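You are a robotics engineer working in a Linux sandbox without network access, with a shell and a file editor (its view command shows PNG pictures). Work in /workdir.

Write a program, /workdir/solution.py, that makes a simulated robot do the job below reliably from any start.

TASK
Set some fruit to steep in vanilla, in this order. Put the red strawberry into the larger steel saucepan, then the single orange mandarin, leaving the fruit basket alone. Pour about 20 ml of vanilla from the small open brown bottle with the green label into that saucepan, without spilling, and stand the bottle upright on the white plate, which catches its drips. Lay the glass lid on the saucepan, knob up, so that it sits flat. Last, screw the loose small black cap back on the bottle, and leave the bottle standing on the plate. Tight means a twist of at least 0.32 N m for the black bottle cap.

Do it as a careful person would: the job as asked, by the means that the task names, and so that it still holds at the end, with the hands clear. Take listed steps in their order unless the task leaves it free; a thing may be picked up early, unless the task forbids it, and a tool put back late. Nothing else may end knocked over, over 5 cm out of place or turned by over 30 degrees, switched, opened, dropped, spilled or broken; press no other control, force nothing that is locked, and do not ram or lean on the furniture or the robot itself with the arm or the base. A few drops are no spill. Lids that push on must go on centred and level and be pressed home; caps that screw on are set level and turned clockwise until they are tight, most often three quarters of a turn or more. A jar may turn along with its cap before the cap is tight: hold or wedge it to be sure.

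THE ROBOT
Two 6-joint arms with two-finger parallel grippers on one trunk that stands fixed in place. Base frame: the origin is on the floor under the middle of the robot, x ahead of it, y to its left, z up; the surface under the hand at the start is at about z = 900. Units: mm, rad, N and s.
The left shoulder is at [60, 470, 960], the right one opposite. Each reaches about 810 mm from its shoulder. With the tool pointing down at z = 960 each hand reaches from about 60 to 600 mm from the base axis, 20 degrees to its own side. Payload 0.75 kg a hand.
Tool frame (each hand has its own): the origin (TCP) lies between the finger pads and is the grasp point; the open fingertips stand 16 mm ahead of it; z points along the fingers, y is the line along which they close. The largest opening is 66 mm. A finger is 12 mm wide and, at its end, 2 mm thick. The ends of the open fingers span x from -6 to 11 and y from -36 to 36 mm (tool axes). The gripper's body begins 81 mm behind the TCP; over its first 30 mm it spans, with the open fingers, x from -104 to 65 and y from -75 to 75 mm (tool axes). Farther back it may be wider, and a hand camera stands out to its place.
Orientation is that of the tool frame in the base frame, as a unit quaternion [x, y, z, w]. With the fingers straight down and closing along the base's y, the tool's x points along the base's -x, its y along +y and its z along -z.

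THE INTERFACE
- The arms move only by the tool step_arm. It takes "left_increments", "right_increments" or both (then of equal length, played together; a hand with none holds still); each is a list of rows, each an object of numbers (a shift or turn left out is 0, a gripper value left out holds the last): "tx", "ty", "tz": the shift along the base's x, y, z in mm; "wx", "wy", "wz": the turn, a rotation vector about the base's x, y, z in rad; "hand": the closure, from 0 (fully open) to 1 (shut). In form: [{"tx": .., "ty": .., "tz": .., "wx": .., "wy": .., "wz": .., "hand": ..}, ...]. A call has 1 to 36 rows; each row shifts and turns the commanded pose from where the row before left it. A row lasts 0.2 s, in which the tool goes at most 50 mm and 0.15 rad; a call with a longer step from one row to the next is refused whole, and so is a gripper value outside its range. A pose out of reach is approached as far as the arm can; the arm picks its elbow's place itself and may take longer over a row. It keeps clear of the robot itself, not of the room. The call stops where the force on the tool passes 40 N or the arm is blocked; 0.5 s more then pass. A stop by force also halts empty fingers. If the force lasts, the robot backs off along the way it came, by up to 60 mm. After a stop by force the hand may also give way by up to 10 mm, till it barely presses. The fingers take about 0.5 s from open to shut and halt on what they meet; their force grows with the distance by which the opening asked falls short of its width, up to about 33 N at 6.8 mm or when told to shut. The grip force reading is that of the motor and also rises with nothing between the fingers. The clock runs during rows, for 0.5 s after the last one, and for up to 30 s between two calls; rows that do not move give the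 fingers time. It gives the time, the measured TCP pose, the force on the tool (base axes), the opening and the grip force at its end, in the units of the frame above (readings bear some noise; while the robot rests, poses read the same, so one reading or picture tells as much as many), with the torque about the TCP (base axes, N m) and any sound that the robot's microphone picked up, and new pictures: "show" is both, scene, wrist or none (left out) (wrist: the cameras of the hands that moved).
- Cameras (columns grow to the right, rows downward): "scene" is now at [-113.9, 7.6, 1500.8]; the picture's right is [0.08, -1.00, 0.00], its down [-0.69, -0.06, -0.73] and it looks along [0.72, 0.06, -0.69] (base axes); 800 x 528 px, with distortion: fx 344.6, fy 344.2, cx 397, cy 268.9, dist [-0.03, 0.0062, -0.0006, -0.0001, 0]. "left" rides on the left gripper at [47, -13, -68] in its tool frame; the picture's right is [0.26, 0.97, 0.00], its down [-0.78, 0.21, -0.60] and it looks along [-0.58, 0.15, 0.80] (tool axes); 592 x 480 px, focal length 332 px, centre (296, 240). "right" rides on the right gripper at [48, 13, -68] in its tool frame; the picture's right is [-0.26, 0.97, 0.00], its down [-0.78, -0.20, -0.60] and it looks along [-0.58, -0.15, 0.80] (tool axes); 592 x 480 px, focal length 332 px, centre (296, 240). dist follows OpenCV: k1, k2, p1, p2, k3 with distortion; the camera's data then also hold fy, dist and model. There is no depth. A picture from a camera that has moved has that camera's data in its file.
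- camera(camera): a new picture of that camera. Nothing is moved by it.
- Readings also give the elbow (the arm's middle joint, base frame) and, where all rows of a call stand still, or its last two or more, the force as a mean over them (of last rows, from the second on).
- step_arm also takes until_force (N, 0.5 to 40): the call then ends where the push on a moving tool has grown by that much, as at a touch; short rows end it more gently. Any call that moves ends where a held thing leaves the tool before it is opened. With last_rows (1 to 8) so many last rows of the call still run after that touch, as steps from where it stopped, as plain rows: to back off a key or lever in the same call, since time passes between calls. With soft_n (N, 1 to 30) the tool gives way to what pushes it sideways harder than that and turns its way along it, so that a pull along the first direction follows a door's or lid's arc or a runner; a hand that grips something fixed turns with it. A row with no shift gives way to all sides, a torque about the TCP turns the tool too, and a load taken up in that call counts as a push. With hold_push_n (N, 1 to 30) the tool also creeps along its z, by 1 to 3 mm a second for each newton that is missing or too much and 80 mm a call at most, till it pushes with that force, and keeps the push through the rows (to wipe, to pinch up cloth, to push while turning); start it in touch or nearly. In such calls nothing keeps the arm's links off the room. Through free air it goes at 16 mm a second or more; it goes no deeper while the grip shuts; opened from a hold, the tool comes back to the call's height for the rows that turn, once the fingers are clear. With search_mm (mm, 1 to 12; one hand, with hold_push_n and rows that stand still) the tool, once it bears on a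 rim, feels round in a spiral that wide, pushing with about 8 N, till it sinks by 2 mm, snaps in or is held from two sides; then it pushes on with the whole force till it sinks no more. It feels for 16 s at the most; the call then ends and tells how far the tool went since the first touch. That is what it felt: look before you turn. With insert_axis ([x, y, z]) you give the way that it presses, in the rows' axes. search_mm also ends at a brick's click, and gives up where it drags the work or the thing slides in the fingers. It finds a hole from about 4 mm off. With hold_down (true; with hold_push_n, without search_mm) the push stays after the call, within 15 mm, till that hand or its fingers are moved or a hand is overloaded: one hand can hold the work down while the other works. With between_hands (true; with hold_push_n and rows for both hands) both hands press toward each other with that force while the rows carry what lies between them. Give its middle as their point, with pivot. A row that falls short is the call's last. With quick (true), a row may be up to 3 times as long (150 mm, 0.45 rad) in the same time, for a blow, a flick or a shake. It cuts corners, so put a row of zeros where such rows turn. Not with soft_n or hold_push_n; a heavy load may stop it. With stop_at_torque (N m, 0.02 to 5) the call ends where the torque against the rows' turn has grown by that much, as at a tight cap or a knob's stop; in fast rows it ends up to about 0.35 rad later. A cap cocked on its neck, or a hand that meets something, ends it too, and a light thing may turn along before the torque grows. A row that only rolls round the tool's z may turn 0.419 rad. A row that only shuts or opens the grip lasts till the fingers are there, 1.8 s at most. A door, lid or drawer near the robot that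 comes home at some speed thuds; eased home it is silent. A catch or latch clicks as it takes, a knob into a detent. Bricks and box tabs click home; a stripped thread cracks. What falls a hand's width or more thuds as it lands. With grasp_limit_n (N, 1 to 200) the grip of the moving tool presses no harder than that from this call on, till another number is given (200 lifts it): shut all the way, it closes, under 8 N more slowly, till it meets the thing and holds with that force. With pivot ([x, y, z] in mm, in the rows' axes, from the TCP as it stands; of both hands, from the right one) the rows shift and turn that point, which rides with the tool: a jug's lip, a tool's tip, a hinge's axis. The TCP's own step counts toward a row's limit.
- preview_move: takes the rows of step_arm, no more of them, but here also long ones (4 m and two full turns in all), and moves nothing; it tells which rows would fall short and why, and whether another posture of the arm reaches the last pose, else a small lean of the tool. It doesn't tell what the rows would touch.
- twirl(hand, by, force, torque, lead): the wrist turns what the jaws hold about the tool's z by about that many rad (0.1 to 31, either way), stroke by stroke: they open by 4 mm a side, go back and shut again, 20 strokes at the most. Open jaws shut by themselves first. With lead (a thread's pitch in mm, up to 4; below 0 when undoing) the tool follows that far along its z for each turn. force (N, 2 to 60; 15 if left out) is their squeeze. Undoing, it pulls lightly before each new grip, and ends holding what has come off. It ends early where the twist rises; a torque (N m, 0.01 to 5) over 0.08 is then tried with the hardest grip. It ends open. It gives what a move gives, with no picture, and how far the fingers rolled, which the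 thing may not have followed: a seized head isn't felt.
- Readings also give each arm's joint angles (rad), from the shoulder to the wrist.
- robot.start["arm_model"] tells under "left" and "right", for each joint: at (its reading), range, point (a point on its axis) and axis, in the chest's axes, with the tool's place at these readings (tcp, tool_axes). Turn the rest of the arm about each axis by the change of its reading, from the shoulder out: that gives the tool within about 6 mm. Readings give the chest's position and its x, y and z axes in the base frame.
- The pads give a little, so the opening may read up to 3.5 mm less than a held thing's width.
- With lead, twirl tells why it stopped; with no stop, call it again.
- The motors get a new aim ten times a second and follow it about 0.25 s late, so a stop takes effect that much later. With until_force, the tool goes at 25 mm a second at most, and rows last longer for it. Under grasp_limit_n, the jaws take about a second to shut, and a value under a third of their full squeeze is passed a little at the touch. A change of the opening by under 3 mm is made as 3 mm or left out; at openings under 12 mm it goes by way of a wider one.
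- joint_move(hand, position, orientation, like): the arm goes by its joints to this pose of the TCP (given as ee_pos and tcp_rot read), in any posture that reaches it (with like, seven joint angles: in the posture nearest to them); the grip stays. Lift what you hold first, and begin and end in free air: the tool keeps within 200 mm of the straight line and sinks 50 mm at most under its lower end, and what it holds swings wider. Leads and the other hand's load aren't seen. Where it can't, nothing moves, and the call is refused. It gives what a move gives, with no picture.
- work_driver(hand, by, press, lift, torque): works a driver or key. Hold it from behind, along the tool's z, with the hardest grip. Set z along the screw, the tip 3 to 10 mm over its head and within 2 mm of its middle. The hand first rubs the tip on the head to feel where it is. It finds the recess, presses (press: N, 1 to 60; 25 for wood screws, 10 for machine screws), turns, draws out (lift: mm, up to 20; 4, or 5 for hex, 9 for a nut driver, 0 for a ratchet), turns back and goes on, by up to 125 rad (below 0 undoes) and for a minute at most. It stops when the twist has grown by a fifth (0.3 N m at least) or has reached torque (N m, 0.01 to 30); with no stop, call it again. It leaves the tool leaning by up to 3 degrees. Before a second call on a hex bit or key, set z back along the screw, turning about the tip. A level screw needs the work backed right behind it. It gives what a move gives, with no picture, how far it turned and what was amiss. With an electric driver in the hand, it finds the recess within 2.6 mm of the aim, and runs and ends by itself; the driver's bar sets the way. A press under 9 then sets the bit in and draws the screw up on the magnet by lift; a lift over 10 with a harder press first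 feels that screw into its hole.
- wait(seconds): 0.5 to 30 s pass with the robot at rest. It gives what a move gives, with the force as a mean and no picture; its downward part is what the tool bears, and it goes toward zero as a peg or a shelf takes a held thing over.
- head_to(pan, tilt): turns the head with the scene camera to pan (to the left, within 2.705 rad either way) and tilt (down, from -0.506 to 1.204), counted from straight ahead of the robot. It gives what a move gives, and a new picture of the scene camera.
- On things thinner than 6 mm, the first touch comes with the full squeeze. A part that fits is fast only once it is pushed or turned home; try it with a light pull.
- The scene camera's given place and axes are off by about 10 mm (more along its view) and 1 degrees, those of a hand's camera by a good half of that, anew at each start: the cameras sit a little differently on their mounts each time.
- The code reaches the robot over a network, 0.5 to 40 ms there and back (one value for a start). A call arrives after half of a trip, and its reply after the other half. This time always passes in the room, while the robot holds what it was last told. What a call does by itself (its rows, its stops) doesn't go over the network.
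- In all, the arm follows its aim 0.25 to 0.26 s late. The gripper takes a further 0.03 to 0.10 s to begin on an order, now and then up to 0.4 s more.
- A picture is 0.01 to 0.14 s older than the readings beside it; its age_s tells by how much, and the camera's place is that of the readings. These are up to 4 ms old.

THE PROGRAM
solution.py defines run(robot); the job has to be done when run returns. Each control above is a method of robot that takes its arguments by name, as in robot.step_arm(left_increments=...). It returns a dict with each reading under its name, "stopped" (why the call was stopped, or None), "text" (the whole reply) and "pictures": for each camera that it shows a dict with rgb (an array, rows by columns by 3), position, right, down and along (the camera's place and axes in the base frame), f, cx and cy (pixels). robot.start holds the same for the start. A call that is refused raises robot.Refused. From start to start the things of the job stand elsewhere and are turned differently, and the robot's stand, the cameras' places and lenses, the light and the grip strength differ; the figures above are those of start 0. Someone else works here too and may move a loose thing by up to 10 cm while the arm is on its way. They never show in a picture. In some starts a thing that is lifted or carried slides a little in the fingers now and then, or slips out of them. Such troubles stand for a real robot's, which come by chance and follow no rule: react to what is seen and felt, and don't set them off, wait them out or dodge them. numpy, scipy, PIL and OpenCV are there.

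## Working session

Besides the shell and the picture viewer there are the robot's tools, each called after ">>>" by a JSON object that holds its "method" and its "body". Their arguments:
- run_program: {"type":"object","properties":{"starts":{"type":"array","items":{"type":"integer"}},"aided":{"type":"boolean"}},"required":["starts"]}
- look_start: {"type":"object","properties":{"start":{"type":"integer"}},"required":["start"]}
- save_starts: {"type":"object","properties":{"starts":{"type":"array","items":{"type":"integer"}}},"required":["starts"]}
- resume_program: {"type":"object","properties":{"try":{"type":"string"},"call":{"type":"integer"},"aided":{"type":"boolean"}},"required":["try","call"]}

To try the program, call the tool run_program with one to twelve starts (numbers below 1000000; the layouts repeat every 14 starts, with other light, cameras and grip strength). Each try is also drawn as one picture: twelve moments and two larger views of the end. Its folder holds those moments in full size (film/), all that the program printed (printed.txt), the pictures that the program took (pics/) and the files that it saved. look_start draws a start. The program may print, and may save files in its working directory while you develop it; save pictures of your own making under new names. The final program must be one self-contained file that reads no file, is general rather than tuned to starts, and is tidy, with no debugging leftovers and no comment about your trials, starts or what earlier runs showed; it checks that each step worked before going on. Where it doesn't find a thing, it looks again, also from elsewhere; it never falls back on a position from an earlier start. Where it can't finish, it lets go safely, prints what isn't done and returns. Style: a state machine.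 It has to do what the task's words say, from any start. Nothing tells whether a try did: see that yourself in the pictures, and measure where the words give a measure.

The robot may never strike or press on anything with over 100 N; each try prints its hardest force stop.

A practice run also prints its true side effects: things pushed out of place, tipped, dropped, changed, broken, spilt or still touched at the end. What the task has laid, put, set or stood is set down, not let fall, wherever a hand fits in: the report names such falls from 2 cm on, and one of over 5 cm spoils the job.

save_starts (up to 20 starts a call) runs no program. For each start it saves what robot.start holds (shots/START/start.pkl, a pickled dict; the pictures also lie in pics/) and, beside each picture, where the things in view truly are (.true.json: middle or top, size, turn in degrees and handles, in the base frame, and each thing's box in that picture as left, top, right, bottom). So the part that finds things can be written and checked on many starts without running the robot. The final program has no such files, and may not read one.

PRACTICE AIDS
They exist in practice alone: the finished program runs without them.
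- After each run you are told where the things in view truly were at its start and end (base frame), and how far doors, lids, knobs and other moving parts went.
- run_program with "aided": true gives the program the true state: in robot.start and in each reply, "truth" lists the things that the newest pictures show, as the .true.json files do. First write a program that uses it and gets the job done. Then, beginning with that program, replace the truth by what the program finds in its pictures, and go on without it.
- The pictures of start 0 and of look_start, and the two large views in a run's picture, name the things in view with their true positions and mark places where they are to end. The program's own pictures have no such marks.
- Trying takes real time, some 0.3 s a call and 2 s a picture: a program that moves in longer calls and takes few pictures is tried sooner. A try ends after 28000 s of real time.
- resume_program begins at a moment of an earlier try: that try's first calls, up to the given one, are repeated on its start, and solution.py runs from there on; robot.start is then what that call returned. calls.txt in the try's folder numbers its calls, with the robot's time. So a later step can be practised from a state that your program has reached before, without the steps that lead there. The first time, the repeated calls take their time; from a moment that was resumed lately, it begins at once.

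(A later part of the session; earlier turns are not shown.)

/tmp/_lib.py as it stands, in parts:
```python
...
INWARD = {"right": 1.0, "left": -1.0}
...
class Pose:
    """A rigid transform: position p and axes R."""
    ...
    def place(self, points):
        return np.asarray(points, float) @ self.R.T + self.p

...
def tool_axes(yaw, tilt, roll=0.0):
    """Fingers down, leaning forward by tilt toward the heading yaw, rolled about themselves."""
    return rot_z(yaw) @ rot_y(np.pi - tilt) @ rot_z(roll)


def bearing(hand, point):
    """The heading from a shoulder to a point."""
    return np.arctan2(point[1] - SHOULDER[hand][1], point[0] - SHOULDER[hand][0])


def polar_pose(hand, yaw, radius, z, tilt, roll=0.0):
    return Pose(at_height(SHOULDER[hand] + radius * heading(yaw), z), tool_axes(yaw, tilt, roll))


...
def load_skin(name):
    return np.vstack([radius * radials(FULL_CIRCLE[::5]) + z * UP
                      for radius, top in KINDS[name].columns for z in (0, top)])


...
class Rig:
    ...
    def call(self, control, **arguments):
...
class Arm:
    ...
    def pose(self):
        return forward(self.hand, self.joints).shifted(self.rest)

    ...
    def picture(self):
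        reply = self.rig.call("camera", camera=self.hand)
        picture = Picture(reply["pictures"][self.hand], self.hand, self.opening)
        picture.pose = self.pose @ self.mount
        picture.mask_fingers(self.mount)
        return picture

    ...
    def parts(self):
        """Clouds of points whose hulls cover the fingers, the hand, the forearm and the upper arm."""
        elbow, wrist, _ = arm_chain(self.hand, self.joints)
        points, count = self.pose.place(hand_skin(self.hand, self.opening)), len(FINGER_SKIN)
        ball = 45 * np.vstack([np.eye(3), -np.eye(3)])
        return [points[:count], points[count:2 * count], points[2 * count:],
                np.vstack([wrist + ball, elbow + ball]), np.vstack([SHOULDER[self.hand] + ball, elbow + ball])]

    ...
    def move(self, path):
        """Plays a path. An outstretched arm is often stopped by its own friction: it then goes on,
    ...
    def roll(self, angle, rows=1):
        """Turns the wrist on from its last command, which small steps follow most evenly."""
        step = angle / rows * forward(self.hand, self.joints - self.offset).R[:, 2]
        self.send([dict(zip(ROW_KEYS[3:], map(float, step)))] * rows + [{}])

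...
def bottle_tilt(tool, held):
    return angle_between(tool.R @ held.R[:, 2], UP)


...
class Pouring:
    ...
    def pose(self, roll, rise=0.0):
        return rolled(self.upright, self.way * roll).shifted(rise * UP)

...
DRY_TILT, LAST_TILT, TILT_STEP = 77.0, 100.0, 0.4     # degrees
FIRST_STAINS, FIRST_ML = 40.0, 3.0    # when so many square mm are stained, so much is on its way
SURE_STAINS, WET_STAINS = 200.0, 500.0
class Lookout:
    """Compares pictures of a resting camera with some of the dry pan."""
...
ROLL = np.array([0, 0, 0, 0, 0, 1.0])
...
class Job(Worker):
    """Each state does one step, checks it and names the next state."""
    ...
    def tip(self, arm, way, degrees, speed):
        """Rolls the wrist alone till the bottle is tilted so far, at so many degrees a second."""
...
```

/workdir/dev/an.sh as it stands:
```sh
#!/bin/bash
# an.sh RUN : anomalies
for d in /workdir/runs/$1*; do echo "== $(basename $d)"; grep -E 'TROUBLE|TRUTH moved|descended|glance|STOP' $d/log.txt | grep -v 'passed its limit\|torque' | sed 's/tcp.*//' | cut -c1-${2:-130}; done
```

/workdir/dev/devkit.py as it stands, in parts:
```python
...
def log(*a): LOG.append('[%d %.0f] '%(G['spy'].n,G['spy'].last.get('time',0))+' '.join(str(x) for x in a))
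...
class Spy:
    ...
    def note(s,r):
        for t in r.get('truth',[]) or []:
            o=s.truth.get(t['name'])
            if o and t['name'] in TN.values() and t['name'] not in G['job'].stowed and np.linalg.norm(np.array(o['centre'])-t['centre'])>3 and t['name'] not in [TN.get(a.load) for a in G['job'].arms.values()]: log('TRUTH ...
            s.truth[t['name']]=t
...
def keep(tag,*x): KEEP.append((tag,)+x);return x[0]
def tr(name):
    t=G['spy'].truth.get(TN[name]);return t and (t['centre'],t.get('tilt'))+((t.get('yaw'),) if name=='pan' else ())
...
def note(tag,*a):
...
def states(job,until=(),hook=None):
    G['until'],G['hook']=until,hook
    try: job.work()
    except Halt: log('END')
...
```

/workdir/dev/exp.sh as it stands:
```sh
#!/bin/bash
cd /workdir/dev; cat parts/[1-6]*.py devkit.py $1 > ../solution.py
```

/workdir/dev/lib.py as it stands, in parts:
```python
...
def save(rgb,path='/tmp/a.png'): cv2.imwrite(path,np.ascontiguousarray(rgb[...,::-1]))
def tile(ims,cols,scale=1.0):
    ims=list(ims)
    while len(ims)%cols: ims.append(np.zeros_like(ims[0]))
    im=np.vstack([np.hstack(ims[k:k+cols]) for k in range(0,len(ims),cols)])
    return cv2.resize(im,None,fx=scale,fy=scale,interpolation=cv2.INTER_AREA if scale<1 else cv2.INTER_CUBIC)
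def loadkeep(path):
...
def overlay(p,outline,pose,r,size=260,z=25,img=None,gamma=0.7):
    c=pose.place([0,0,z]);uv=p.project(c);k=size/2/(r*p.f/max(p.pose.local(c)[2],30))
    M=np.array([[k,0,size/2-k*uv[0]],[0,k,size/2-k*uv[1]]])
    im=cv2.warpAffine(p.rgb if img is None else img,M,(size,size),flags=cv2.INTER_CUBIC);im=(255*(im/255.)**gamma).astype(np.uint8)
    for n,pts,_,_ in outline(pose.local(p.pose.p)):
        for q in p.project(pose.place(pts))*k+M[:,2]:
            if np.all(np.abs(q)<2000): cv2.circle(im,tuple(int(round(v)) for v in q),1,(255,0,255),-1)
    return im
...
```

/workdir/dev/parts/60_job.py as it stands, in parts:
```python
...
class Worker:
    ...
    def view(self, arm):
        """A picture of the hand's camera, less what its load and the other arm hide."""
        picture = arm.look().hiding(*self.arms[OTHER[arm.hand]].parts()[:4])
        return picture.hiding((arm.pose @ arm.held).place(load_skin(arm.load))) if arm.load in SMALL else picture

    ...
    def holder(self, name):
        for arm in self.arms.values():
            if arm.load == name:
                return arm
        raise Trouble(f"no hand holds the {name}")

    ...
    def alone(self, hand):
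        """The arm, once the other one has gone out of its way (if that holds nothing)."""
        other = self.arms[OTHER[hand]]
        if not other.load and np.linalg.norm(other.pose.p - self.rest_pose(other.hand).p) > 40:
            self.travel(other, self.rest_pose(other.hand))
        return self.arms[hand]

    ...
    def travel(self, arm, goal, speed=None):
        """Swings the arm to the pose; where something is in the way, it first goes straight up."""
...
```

>>> {"method": "run_program", "body": {"starts": [7,8,9,0], "aided": true}}

```text
start 7: the program ran to its end; ended at 321 s after 227 calls; force stops 0; side effects: vanilla bottle tipped; spilled 38 ml or g; vanilla bottle is still touched; something was spilt; strawberry does not stay where it was left; picture: runs/036_start7/film.png
truly, at the start (base frame, mm): strawberry middle [329.0, -232.0, 922.0], turned 114.0 degrees; saucepan middle [698.0, 15.0, 949.0], turned -1.0 degrees; mandarin middle [556.0, 245.0, 923.0], turned 94.0 degrees; vanilla extract bottle middle [470.0, -316.0, 962.0], turned 145.0 degrees; side plate middle [377.0, -18.0, 910.0], turned 177.0 degrees; saucepan lid middle [400.0, 228.0, 929.0], turned -5.0 degrees; black bottle cap middle [325.0, -15.0, 914.0], turned 177.0 degrees; silicone spatula middle [430.0, 500.0, 906.0], turned -90.0 degrees
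truly, at the end (base frame, mm): strawberry middle [609.0, 20.0, 921.0], turned -104.0 degrees; saucepan middle [655.0, 23.0, 949.0], turned -6.0 degrees; mandarin middle [543.0, 14.0, 935.0], turned 162.0 degrees; vanilla extract bottle middle [435.0, -451.0, 1076.0], turned 180.0 degrees; side plate middle [377.0, -18.0, 910.0], turned 177.0 degrees; saucepan lid middle [400.0, 228.0, 929.0], turned -5.0 degrees; ramekin middle [650.0, -410.0, 923.0], turned -90.0 degrees; silicone spatula middle [430.0, 500.0, 906.0], turned -90.0 degrees; whisk middle [730.0, -290.0, 927.0], turned 3.0 degrees; ramekin middle [780.0, -420.0, 923.0], turned -90.0 degrees; hob power key middle [644.0, 505.0, 903.0], slid to -0.0 (shut 0.0, open 2.0); teaspoon middle [680.0, -200.0, 907.0], turned -4.0 degrees; hob plus key middle [644.0, 542.0, 903.0], slid to -0.0 (shut 0.0, open 2.0); hob minus key middle [644.0, 570.0, 903.0], slid to -0.0 (shut 0.0, open 2.0); back right ring key middle [644.0, 607.0, 903.0], slid to -0.0 (shut 0.0, open 2.0); top baking drawer middle [495.0, 365.0, 756.0], slid to 0.0 (shut 0.0, open 380.0)
truly, parts that move: hob power key slides from 0 (shut) to 2 (open) mm: -0 at the start, -0 to -0 on the way, -0 at the end; hob plus key slides from 0 (shut) to 2 (open) mm: -0 at the start, -0 to -0 on the way, -0 at the end; hob minus key slides from 0 (shut) to 2 (open) mm: -0 at the start, -0 to -0 on the way, -0 at the end; back right ring key slides from 0 (shut) to 2 (open) mm: -0 at the start, -0 to -0 on the way, -0 at the end; top baking drawer slides from 0 (shut) to 380 (open) mm: 0 at the start, 0 to 0 on the way, 0 at the end; front right ring key slides from 0 (shut) to 2 (open) mm: -0 at the start, -0 to -0 on the way, -0 at the end; dial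 turns from 0 (shut) to 355 (open) degrees: 0 at the start, 0 to 0 on the way, 0 at the end; back left ring key slides from 0 (shut) to 2 (open) mm: -0 at the start, -0 to -0 on the way, -0 at the end
[222 297] poured 20.18079637831167
sim 321 s, real 644 s

start 8: the program ran to its end; ended at 322 s after 223 calls; force stops 0; side effects: vanilla bottle tipped; spilled 45 ml or g; vanilla bottle is still touched; something was spilt; picture: runs/036_start8/film.png
truly, at the start (base frame, mm): strawberry middle [424.0, -285.0, 922.0], turned -128.0 degrees; saucepan middle [693.0, -20.0, 949.0], turned 0.0 degrees; mandarin middle [569.0, 125.0, 923.0], turned 4.0 degrees; vanilla extract bottle middle [541.0, -335.0, 962.0], turned 170.0 degrees; side plate middle [373.0, -114.0, 910.0], turned 18.0 degrees; saucepan lid middle [390.0, 205.0, 929.0], turned 176.0 degrees; silicone spatula middle [430.0, 450.0, 906.0], turned -90.0 degrees; black bottle cap middle [422.0, -98.0, 914.0], turned 18.0 degrees
truly, at the end (base frame, mm): strawberry middle [526.0, -53.0, 923.0], turned -20.0 degrees; saucepan middle [654.0, -34.0, 949.0], turned 5.0 degrees; mandarin middle [563.0, -13.0, 928.0], turned -56.0 degrees; vanilla extract bottle middle [430.0, -452.0, 1066.0], turned 160.0 degrees; side plate middle [373.0, -114.0, 910.0], turned 18.0 degrees; saucepan lid middle [390.0, 205.0, 929.0], turned 176.0 degrees; ramekin middle [650.0, -460.0, 923.0], turned -90.0 degrees; silicone spatula middle [430.0, 450.0, 906.0], turned -90.0 degrees; whisk middle [730.0, -340.0, 927.0], turned 3.0 degrees; teaspoon middle [680.0, -250.0, 907.0], turned -4.0 degrees; ramekin middle [780.0, -470.0, 923.0], turned -90.0 degrees; black bottle cap middle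 [422.0, -98.0, 914.0], turned 18.0 degrees; hob plus key middle [644.0, 492.0, 903.0], slid to -0.0 (shut 0.0, open 2.0); hob minus key middle [644.0, 520.0, 903.0], slid to -0.0 (shut 0.0, open 2.0); back right ring key middle [644.0, 557.0, 903.0], slid to -0.0 (shut 0.0, open 2.0); spoon middle [690.0, -185.0, 909.0], turned 2.0 degrees
truly, parts that move: hob power key slides from 0 (shut) to 2 (open) mm: -0 at the start, -0 to -0 on the way, -0 at the end; hob plus key slides from 0 (shut) to 2 (open) mm: -0 at the start, -0 to -0 on the way, -0 at the end; hob minus key slides from 0 (shut) to 2 (open) mm: -0 at the start, -0 to -0 on the way, -0 at the end; back right ring key slides from 0 (shut) to 2 (open) mm: -0 at the start, -0 to -0 on the way, -0 at the end; front right ring key slides from 0 (shut) to 2 (open) mm: -0 at the start, -0 to -0 on the way, -0 at the end; back left ring key slides from 0 (shut) to 2 (open) mm: -0 at the start, -0 to -0 on the way, -0 at the end; front left ring key slides from 0 (shut) to 2 (open) mm: -0 at the start, -0 to -0 on the way, -0 at the end; top baking drawer slides from 0 (shut) to 380 (open) mm: 0 at the start, 0 to 0 on the way, 0 at the end
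[218 299] poured 19.516592027483696
sim 322 s, real 665 s

start 9: the program ran to its end; ended at 341 s after 230 calls; force stops 4, the hardest at 40 N; side effects: vanilla bottle tipped; spilled 50 ml or g; vanilla bottle is still touched; something was spilt; picture: runs/036_start9/film.png
truly, at the start (base frame, mm): strawberry middle [294.0, -306.0, 922.0], turned -5.0 degrees; saucepan middle [693.0, -20.0, 949.0], turned 0.0 degrees; mandarin middle [563.0, 222.0, 923.0], turned 162.0 degrees; vanilla extract bottle middle [545.0, -209.0, 962.0], turned -132.0 degrees; side plate middle [395.0, -60.0, 910.0], turned -90.0 degrees; saucepan lid middle [362.0, 186.0, 929.0], turned -171.0 degrees; silicone spatula middle [430.0, 450.0, 906.0], turned -90.0 degrees; ramekin middle [650.0, -460.0, 923.0], turned -90.0 degrees; hob power key middle [644.0, 455.0, 903.0], slid to -0.0 (shut 0.0, open 2.0); hob plus key middle [644.0, 492.0, 903.0], slid to -0.0 (shut 0.0, open 2.0); hob minus key middle [644.0, 520.0, 903.0], slid to -0.0 (shut 0.0, open 2.0); back right ring key middle [644.0, 557.0, 903.0], slid to -0.0 (shut 0.0, open 2.0); front right ring key middle [644.0, 583.0, 903.0], slid to -0.0 (shut 0.0, open 2.0); black bottle cap middle [395.0, -112.0, 914.0], turned -90.0 degrees; back left ring key middle [644.0, 609.0, 903.0], slid to -0.0 (shut 0.0, open 2.0)
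truly, at the end (base frame, mm): strawberry middle [563.0, -70.0, 920.0], turned -67.0 degrees; saucepan middle [664.0, -41.0, 949.0], turned 6.0 degrees; mandarin middle [624.0, -38.0, 928.0], turned 167.0 degrees; vanilla extract bottle middle [431.0, -455.0, 1070.0], turned -146.0 degrees; side plate middle [395.0, -60.0, 910.0], turned -90.0 degrees; saucepan lid middle [362.0, 186.0, 929.0], turned -171.0 degrees; ramekin middle [650.0, -460.0, 923.0], turned -90.0 degrees; silicone spatula middle [430.0, 450.0, 906.0], turned -90.0 degrees; whisk middle [730.0, -340.0, 927.0], turned 3.0 degrees; teaspoon middle [680.0, -250.0, 907.0], turned -4.0 degrees; black bottle cap middle [395.0, -112.0, 914.0], turned -90.0 degrees; ramekin middle [780.0, -470.0, 923.0], turned -90.0 degrees; spoon middle [690.0, -185.0, 909.0], turned 2.0 degrees
truly, parts that move: hob power key slides from 0 (shut) to 2 (open) mm: -0 at the start, -0 to -0 on the way, -0 at the end; hob plus key slides from 0 (shut) to 2 (open) mm: -0 at the start, -0 to -0 on the way, -0 at the end; hob minus key slides from 0 (shut) to 2 (open) mm: -0 at the start, -0 to -0 on the way, -0 at the end; back right ring key slides from 0 (shut) to 2 (open) mm: -0 at the start, -0 to -0 on the way, -0 at the end; front right ring key slides from 0 (shut) to 2 (open) mm: -0 at the start, -0 to -0 on the way, -0 at the end; back left ring key slides from 0 (shut) to 2 (open) mm: -0 at the start, -0 to -0 on the way, -0 at the end; top baking drawer slides from 0 (shut) to 380 (open) mm: 0 at the start, 0 to 0 on the way, 0 at the end; dial turns from 0 (shut) to 355 (open) degrees: 0 at the start, 0 to 0 on the way, 0 at the end
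[225 318] poured 19.43575108535778
sim 341 s, real 657 s

start 0: the program ran to its end; ended at 338 s after 231 calls; force stops 0; side effects: vanilla bottle tipped; spilled 56 ml or g; vanilla bottle is still touched; something was spilt; picture: runs/036_start0/film.png
truly, at the start (base frame, mm): strawberry middle [351.0, -232.0, 922.0], turned 55.0 degrees; saucepan middle [693.0, 30.0, 949.0], turned 0.0 degrees; mandarin middle [563.0, 234.0, 923.0], turned -156.0 degrees; vanilla extract bottle middle [431.0, -210.0, 962.0], turned -119.0 degrees; side plate middle [395.0, -10.0, 910.0], turned -90.0 degrees; saucepan lid middle [401.0, 246.0, 929.0], turned -12.0 degrees; silicone spatula middle [430.0, 500.0, 906.0], turned -90.0 degrees; hob power key middle [644.0, 505.0, 903.0], slid to -0.0 (shut 0.0, open 2.0); ramekin middle [650.0, -410.0, 923.0], turned -90.0 degrees; hob plus key middle [644.0, 542.0, 903.0], slid to -0.0 (shut 0.0, open 2.0); hob minus key middle [644.0, 570.0, 903.0], slid to -0.0 (shut 0.0, open 2.0)
truly, at the end (base frame, mm): strawberry middle [610.0, 66.0, 921.0], turned 135.0 degrees; saucepan middle [654.0, 40.0, 949.0], turned -5.0 degrees; mandarin middle [540.0, 58.0, 928.0], turned -165.0 degrees; vanilla extract bottle middle [439.0, -455.0, 1069.0], turned -145.0 degrees; side plate middle [395.0, -10.0, 910.0], turned -90.0 degrees; saucepan lid middle [401.0, 246.0, 929.0], turned -12.0 degrees; ramekin middle [650.0, -410.0, 923.0], turned -90.0 degrees; silicone spatula middle [430.0, 500.0, 906.0], turned -90.0 degrees; whisk middle [730.0, -290.0, 927.0], turned 3.0 degrees; ramekin middle [780.0, -420.0, 923.0], turned -90.0 degrees; teaspoon middle [680.0, -200.0, 907.0], turned -4.0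 degrees; black bottle cap middle [395.0, -62.0, 914.0], turned -90.0 degrees; top baking drawer middle [495.0, 365.0, 756.0], slid to 0.0 (shut 0.0, open 380.0)
truly, parts that move: hob power key slides from 0 (shut) to 2 (open) mm: -0 at the start, -0 to -0 on the way, -0 at the end; hob plus key slides from 0 (shut) to 2 (open) mm: -0 at the start, -0 to -0 on the way, -0 at the end; hob minus key slides from 0 (shut) to 2 (open) mm: -0 at the start, -0 to -0 on the way, -0 at the end; top baking drawer slides from 0 (shut) to 380 (open) mm: 0 at the start, 0 to 0 on the way, 0 at the end; dial turns from 0 (shut) to 355 (open) degrees: 0 at the start, 0 to 0 on the way, 0 at the end; front right ring key slides from 0 (shut) to 2 (open) mm: -0 at the start, -0 to -0 on the way, -0 at the end; second baking drawer slides from 0 (shut) to 380 (open) mm: 0 at the start, 0 to 0 on the way, 0 at the end
take_fruit: the strawberry is not where it was
[226 313] poured 20.43815330594586
sim 338 s, real 568 s
```

```bash
cd /workdir/dev; for s in 7 8 9 0; do echo "== $s"; grep -E 'pouring tilt' ../runs/036_start$s/log.txt | sed -E 's/.*tilt ([0-9.]+) stains ([0-9]+) .*, ([0-9]+)\)/\1:\2(\3)/' | tail -9 | tr '\n' ' '; echo; grep -c 'pouring tilt' ../runs/036_start$s/log.txt; done; ./an.sh 036 | grep -v 'saucepan \['; cat parts/57_gauge.py
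```

```text
== 7
84.4:1(84) 84.9:7(85) 85.2:0(85) 85.8:0(85) 86.0:3(86) 86.2:37(86) 87.1:79(87) 87.2:208(87) 90.5:4992(90) 
29
== 8
84.4:0(83) 84.6:0(84) 85.0:0(84) 85.2:0(84) 85.6:0(85) 85.7:27(85) 86.4:86(85) 87.0:271(86) 89.7:4957(88) 
27
== 9
82.7:0(82) 83.3:0(83) 83.7:0(83) 83.8:3(83) 84.4:0(84) 84.5:1(84) 84.9:35(84) 85.2:268(85) 88.5:3646(88) 
25
== 0
82.0:8(82) 82.6:20(82) 83.2:27(83) 83.9:21(83) 83.9:73(83) 83.9:76(84) 84.6:91(84) 84.8:334(84) 87.3:3577(87) 
22
== 036_start0
[93 152] TROUBLE take_fruit the strawberry is not where it was
[117 184]   descended fall 13 [-0.2 -0.1  6.1] [-0.8 -0.2  0.6]
[118 186] TRUTH moved strawberry [601.0, 41.0, 931.0] [605.0, 38.0, 927.0] 0 
[141 222]   descended fall 25 [ 1.4 -0.5  1. ] [ 0.3  0.1 -0. ]
[142 224] TRUTH moved mandarin [558.0, 58.0, 952.0] [559.0, 55.0, 928.0] 0 
== 036_start7
[101 163]   descended fall 22 [ 1.4 -1.  -1.6] [0.4 0.3 0.2]
[102 165] TRUTH moved strawberry [601.0, 24.0, 950.0] [610.0, 17.0, 927.0] 0 
[124 200]   descended fall 26 [-1.1  1.   1.4] [ 0.5  0.6 -0.1]
[125 201] TRUTH moved mandarin [570.0, 33.0, 953.0] [579.0, 27.0, 928.0] 0 
== 036_start8
[78 134]   descended fall 18 [ 2.2  0.7 -0.1] [0.  0.2 0.1]
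[79 136] TRUTH moved strawberry [611.0, -7.0, 945.0] [615.0, -13.0, 928.0] 45 
[125 206]   descended fall 28 [-0.5  1.   3. ] [0.1 0.1 0.1]
[126 209] TRUTH moved mandarin [578.0, -36.0, 953.0] [583.0, -37.0, 934.0] 31 
== 036_start9
[78 137]   descended fall 18 [ 1.5  1.1 -0.2] [ 0.   0.4 -0.1]
[79 139] TRUTH moved strawberry [619.0, -19.0, 943.0] [620.0, -19.0, 928.0] 44 
[133 221]   descended fall 25 [0.1 1.1 1.4] [-0.2  0.4  0. ]
[134 223] TRUTH moved mandarin [587.0, -47.0, 951.0] [590.0, -41.0, 928.0] 0 


# ----------------------------------------------------------------------------------------------
# Measuring the vanilla: from its first drops on, the bottle gives an even amount for each degree
# ----------------------------------------------------------------------------------------------

WANTED_ML = 20.0
ML_PER_DEGREE = 5.0
DRY_TILT, LAST_TILT, TILT_STEP = 77.0, 100.0, 0.4     # degrees
FIRST_STAINS, FIRST_ML = 40.0, 3.0    # when so many square mm are stained, so much is on its way
SURE_STAINS, WET_STAINS = 200.0, 500.0


class Lookout:
    """Compares pictures of a resting camera with some of the dry pan."""

    def __init__(self, dry_pictures, pan):
        self.dry = dry_pictures[0]
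        self.before = np.min([self.lightness(picture) for picture in dry_pictures], 0)
        opening = pan + PAN_HEIGHT * UP + (PAN_INSIDE - 6) * radials(FULL_CIRCLE)
        self.inside = self.dry.clear & ~self.dry.hiding(opening).clear
        self.pixel_area = (np.linalg.norm(self.dry.pose.p - pan) / self.dry.f) ** 2

    @staticmethod
    def lightness(picture):
        return np.log(cv2.GaussianBlur(picture.grey, (0, 0), 0.7) + 12)

    def stains(self, picture, in_front):
        """The area of the new dark spots in the pan, beside what the clouds of points in front hide."""
        self.inside &= cv2.erode(self.dry.hiding(*in_front).clear.astype(np.uint8), np.ones((15, 15))) > 0
        now = self.lightness(picture)
        shade = cv2.blur((self.before - now) * self.inside, (31, 31))
        darker = cv2.erode(self.before, np.ones((3, 3))) - now - np.maximum(shade, 0)
        return self.pixel_area * np.sum(darker[self.inside] > 0.2)
```

```bash
cd /workdir/dev; cat > t45.py <<'E'
from lib import *
import sys
ims=[]
for run in sys.argv[1:]:
    K=loadkeep('/workdir/runs/%s/keep.pkl'%run);pan=[k[2] for k in K if k[0]=='dry'][0]
    P=[k[1] for k in K if k[0]=='pour'];A=[k[1] for k in K if k[0]=='after']
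    for p in [P[-4],P[-3],P[-2],P[-1]]+A:
        ims.append(overlay(p,lambda e:[],Pose(pan),95,300,30))
save(tile(ims,5))
E
python t45.py 036_start7 036_start8 036_start9 036_start0
```

```text
(no output)
```

View /tmp/a.png

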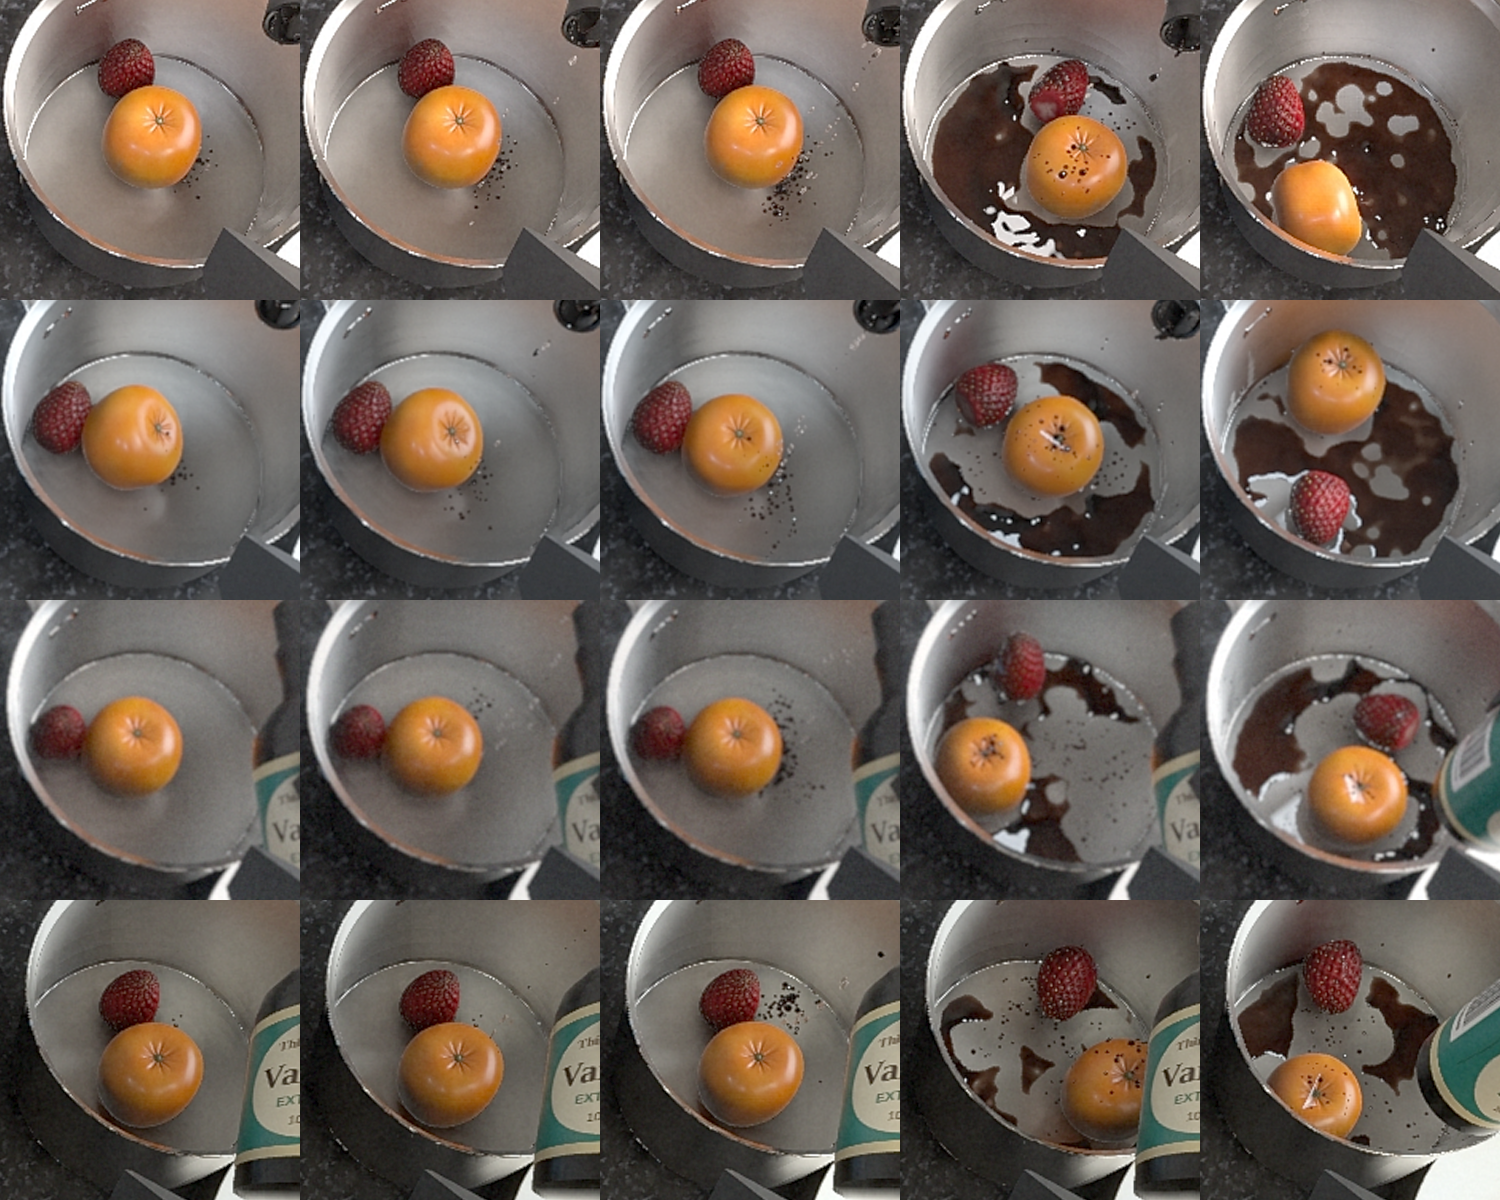

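```bash
cd /workdir/dev; cat e19.py; ./exp.sh e19.py
```

```text
def body(job,spy):
    room=job.room
    b=at_height(spy.truth[TN['bottle']]['centre'],COUNTER)
    room.places={'bottle':b,'plate':np.array([0,2000.,900])}
    st=plan_grasp(room,'right','bottle');arm=job.arms['right']
    arm.swing(leaned_out('right',st.back.shifted(110*UP)),300);arm.line(st.back,150);arm.settle(st.back,2);arm.line(st.down,100);arm.grip(0)
    arm.load,arm.held='bottle',st.held
    arm.line(leaned_out('right',st.down.shifted(130*UP)),150)
    way=-np.sign(arm.joints[5])
    arm.move(arm.joints+np.outer(np.linspace(0,2.5*way,9)[1:],ROLL));job.rig.call('wait',seconds=7)
    print('V0 tilt %.0f w %.0f'%(np.degrees(bottle_tilt(arm.pose,arm.held)),arm.opening))
```

>>> {"method": "run_program", "body": {"starts": [10,11,12,13], "aided": true}}

```text
start 10: the program ran to its end; ended at 23 s after 7 calls; force stops 0; side effects: vanilla bottle tipped; spilled 72 ml or g; vanilla bottle is still touched; something was spilt; picture: runs/037_start10/film.png
truly, at the start (base frame, mm): strawberry middle [452.0, -222.0, 922.0], turned 25.0 degrees; saucepan middle [693.0, 30.0, 949.0], turned 0.0 degrees; mandarin middle [560.0, 188.0, 923.0], turned 16.0 degrees; vanilla extract bottle middle [529.0, -199.0, 962.0], turned 172.0 degrees; side plate middle [395.0, -10.0, 910.0], turned -90.0 degrees; saucepan lid middle [365.0, 228.0, 929.0], turned 87.0 degrees; silicone spatula middle [430.0, 500.0, 906.0], turned -90.0 degrees; black bottle cap middle [395.0, -62.0, 914.0], turned -90.0 degrees
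truly, at the end (base frame, mm): strawberry middle [452.0, -222.0, 922.0], turned 25.0 degrees; saucepan middle [693.0, 30.0, 949.0], turned 0.0 degrees; mandarin middle [560.0, 188.0, 923.0], turned 16.0 degrees; vanilla extract bottle middle [540.0, -200.0, 1103.0], turned 107.0 degrees; side plate middle [395.0, -10.0, 910.0], turned -90.0 degrees; saucepan lid middle [365.0, 228.0, 929.0], turned 87.0 degrees; black bottle cap middle [395.0, -62.0, 914.0], turned -90.0 degrees; teaspoon middle [680.0, -200.0, 907.0], turned -4.0 degrees; whisk middle [730.0, -290.0, 927.0], turned 3.0 degrees; spoon middle [690.0, -135.0, 909.0], turned 2.0 degrees; silicone spatula middle [430.0, 500.0, 906.0], turned -90.0 degrees; ramekin middle [650.0, -410.0, 923.0], turned -90.0 degrees; ramekin middle [780.0, -420.0, 923.0], turned -90.0 degrees; dial middle [890.0, -150.0, 948.0], turned to 0.0 degrees (shut 0.0, open 355.0); kitchen timer middle [890.0, -150.0, 917.0], turned -90.0 degrees
truly, parts that move: dial turns from 0 (shut) to 355 (open) degrees: 0 at the start, 0 to 0 on the way, 0 at the end
V0 tilt 125 w 47
sim 23 s, real 45 s

start 11: the program ran to its end; ended at 24 s after 7 calls; force stops 0; side effects: vanilla bottle tipped; spilled 43 ml or g; vanilla bottle is still touched; something was spilt; picture: runs/037_start11/film.png
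truly, at the start (base frame, mm): strawberry middle [315.0, -209.0, 922.0], turned 55.0 degrees; saucepan middle [692.0, 95.0, 949.0], turned 3.0 degrees; mandarin middle [568.0, 267.0, 923.0], turned 99.0 degrees; vanilla extract bottle middle [443.0, -152.0, 962.0], turned 158.0 degrees; side plate middle [374.0, 5.0, 910.0], turned -178.0 degrees; saucepan lid middle [403.0, 299.0, 929.0], turned 174.0 degrees; black bottle cap middle [322.0, 4.0, 914.0], turned -179.0 degrees; ramekin middle [650.0, -360.0, 923.0], turned -90.0 degrees
truly, at the end (base frame, mm): strawberry middle [315.0, -209.0, 922.0], turned 55.0 degrees; saucepan middle [692.0, 95.0, 949.0], turned 3.0 degrees; mandarin middle [568.0, 267.0, 923.0], turned 99.0 degrees; vanilla extract bottle middle [451.0, -145.0, 1102.0], turned 143.0 degrees; side plate middle [374.0, 5.0, 910.0], turned -178.0 degrees; saucepan lid middle [403.0, 299.0, 929.0], turned 174.0 degrees; black bottle cap middle [322.0, 4.0, 914.0], turned -178.0 degrees; whisk middle [730.0, -240.0, 927.0], turned 3.0 degrees; spoon middle [690.0, -85.0, 909.0], turned 2.0 degrees; ramekin middle [650.0, -360.0, 923.0], turned -90.0 degrees
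V0 tilt 124 w 47
sim 24 s, real 47 s

start 12: the program ran to its end; ended at 25 s after 9 calls; force stops 0; side effects: vanilla bottle tipped; spilled 59 ml or g; vanilla bottle is still touched; something was spilt; picture: runs/037_start12/film.png
truly, at the start (base frame, mm): strawberry middle [412.0, -211.0, 922.0], turned -156.0 degrees; saucepan middle [693.0, 30.0, 949.0], turned 0.0 degrees; mandarin middle [551.0, 203.0, 923.0], turned 80.0 degrees; vanilla extract bottle middle [480.0, -210.0, 962.0], turned 73.0 degrees; side plate middle [371.0, -1.0, 910.0], turned 94.0 degrees; saucepan lid middle [376.0, 243.0, 929.0], turned -5.0 degrees; silicone spatula middle [430.0, 500.0, 906.0], turned -90.0 degrees; black bottle cap middle [367.0, 51.0, 914.0], turned 94.0 degrees
truly, at the end (base frame, mm): strawberry middle [412.0, -211.0, 922.0], turned -156.0 degrees; saucepan middle [693.0, 30.0, 949.0], turned 0.0 degrees; mandarin middle [551.0, 203.0, 923.0], turned 80.0 degrees; vanilla extract bottle middle [481.0, -213.0, 1089.0], turned -173.0 degrees; side plate middle [371.0, -1.0, 910.0], turned 94.0 degrees; saucepan lid middle [376.0, 243.0, 929.0], turned -5.0 degrees; whisk middle [730.0, -290.0, 927.0], turned 3.0 degrees; ramekin middle [650.0, -410.0, 923.0], turned -90.0 degrees; spoon middle [690.0, -135.0, 909.0], turned 2.0 degrees; silicone spatula middle [430.0, 500.0, 906.0], turned -90.0 degrees; black bottle cap middle [367.0, 51.0, 914.0], turned 94.0 degrees; ramekin middle [780.0, -420.0, 923.0], turned -90.0 degrees; dial middle [890.0, -150.0, 948.0], turned to 0.0 degrees (shut 0.0, open 355.0); kitchen timer middle [890.0, -150.0, 917.0], turned -90.0 degrees
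truly, parts that move: dial turns from 0 (shut) to 355 (open) degrees: 0 at the start, 0 to 0 on the way, 0 at the end
V0 tilt 125 w 46
sim 25 s, real 39 s

start 13: the program ran to its end; ended at 24 s after 8 calls; force stops 0; side effects: vanilla bottle tipped; vanilla bottle is still touched; picture: runs/037_start13/film.png
truly, at the start (base frame, mm): strawberry middle [369.0, -250.0, 922.0], turned 127.0 degrees; saucepan middle [693.0, 80.0, 949.0], turned 0.0 degrees; mandarin middle [569.0, 277.0, 923.0], turned 92.0 degrees; vanilla extract bottle middle [414.0, -123.0, 962.0], turned 6.0 degrees; side plate middle [393.0, 65.0, 910.0], turned -175.0 degrees; saucepan lid middle [414.0, 305.0, 929.0], turned -179.0 degrees; black bottle cap middle [341.0, 60.0, 914.0], turned -175.0 degrees; ramekin middle [650.0, -360.0, 923.0], turned -90.0 degrees
truly, at the end (base frame, mm): strawberry middle [369.0, -250.0, 922.0], turned 127.0 degrees; saucepan middle [693.0, 80.0, 949.0], turned 0.0 degrees; mandarin middle [569.0, 277.0, 923.0], turned 92.0 degrees; vanilla extract bottle middle [414.0, -116.0, 1084.0], turned -68.0 degrees; side plate middle [393.0, 65.0, 910.0], turned -175.0 degrees; saucepan lid middle [414.0, 305.0, 929.0], turned -179.0 degrees; black bottle cap middle [341.0, 60.0, 914.0], turned -175.0 degrees; whisk middle [730.0, -240.0, 927.0], turned 3.0 degrees; spoon middle [690.0, -85.0, 909.0], turned 2.0 degrees; ramekin middle [650.0, -360.0, 923.0], turned -90.0 degrees
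V0 tilt 125 w 47
sim 24 s, real 48 s
```

```bash
cd /workdir/dev; cat > e23.py <<'E'
def empty(job,spy):
    arm=job.holder('bottle');job.alone(arm.hand)
    way=G['way']
    spot=polar_pose(arm.hand,0.05*INWARD[arm.hand],380,1060,0).p
    job.travel(arm,Pose(spot,tool_axes(bearing(arm.hand,spot)+0.35*job.side,np.radians(70))))
    job.tip(arm,way,85,40);arm.move(arm.joints+np.outer(np.linspace(0,0.9*way,8)[1:],ROLL));job.rig.call('wait',seconds=7);log('emptied',np.degrees(bottle_tilt(arm.pose,arm.held)))
def body(job,spy):
    def dose(self,arm,watcher,way):
        G['way']=way
        def tilt(): return np.degrees(bottle_tilt(arm.pose,arm.held))
        def stains(tag='pour'):
            bottle=(arm.pose@arm.held).place(load_skin("bottle"));picture=watcher.picture();clouds=np.split(bottle,2)+arm.parts()[:4]
            area=lookout.stains(picture,clouds);keep(tag,picture,tilt(),clouds,spy.last['time'],area,tr('bottle'),spy.n);log('  pouring tilt %.1f stains %.0f'%(tilt(),area),tr('bottle'));return area
        self.tip(arm,way,DRY_TILT-5,18)
        dry=[self.view(watcher)]
        for _ in range(2):
            arm.roll(way*np.radians(DRY_TILT-tilt())*len(dry)/2,3);dry.append(watcher.picture())
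        lookout,seen=Lookout(dry,self.room.places["pan"]),[]
        note("dry",dry,self.room.places["pan"])
        while self.onset is None and tilt()<97:
            arm.roll(way*np.radians(TILT_STEP));seen.append((tilt(),stains()))
            if seen[-1][1]>SURE_STAINS: self.onset=next(a for a,s in seen[-4:] if s>FIRST_STAINS)
        for more in (1.5,2.3,3.1,3.9):
            last=self.onset+more
            for _ in range(8):
                if tilt()>last-0.15: break
                arm.roll(way*np.radians(max(0.8*(last-tilt()),0.2)),int(3*(last-tilt()))+1)
            self.rig.call("wait",seconds=4);stains('level')
        self.done.add('poured')
    Job.dose=dose
    states(job,['stand_bottle'])
    if 'poured' in job.done: empty(job,spy)
E
./exp.sh e23.py
```

```text
(no output)
```

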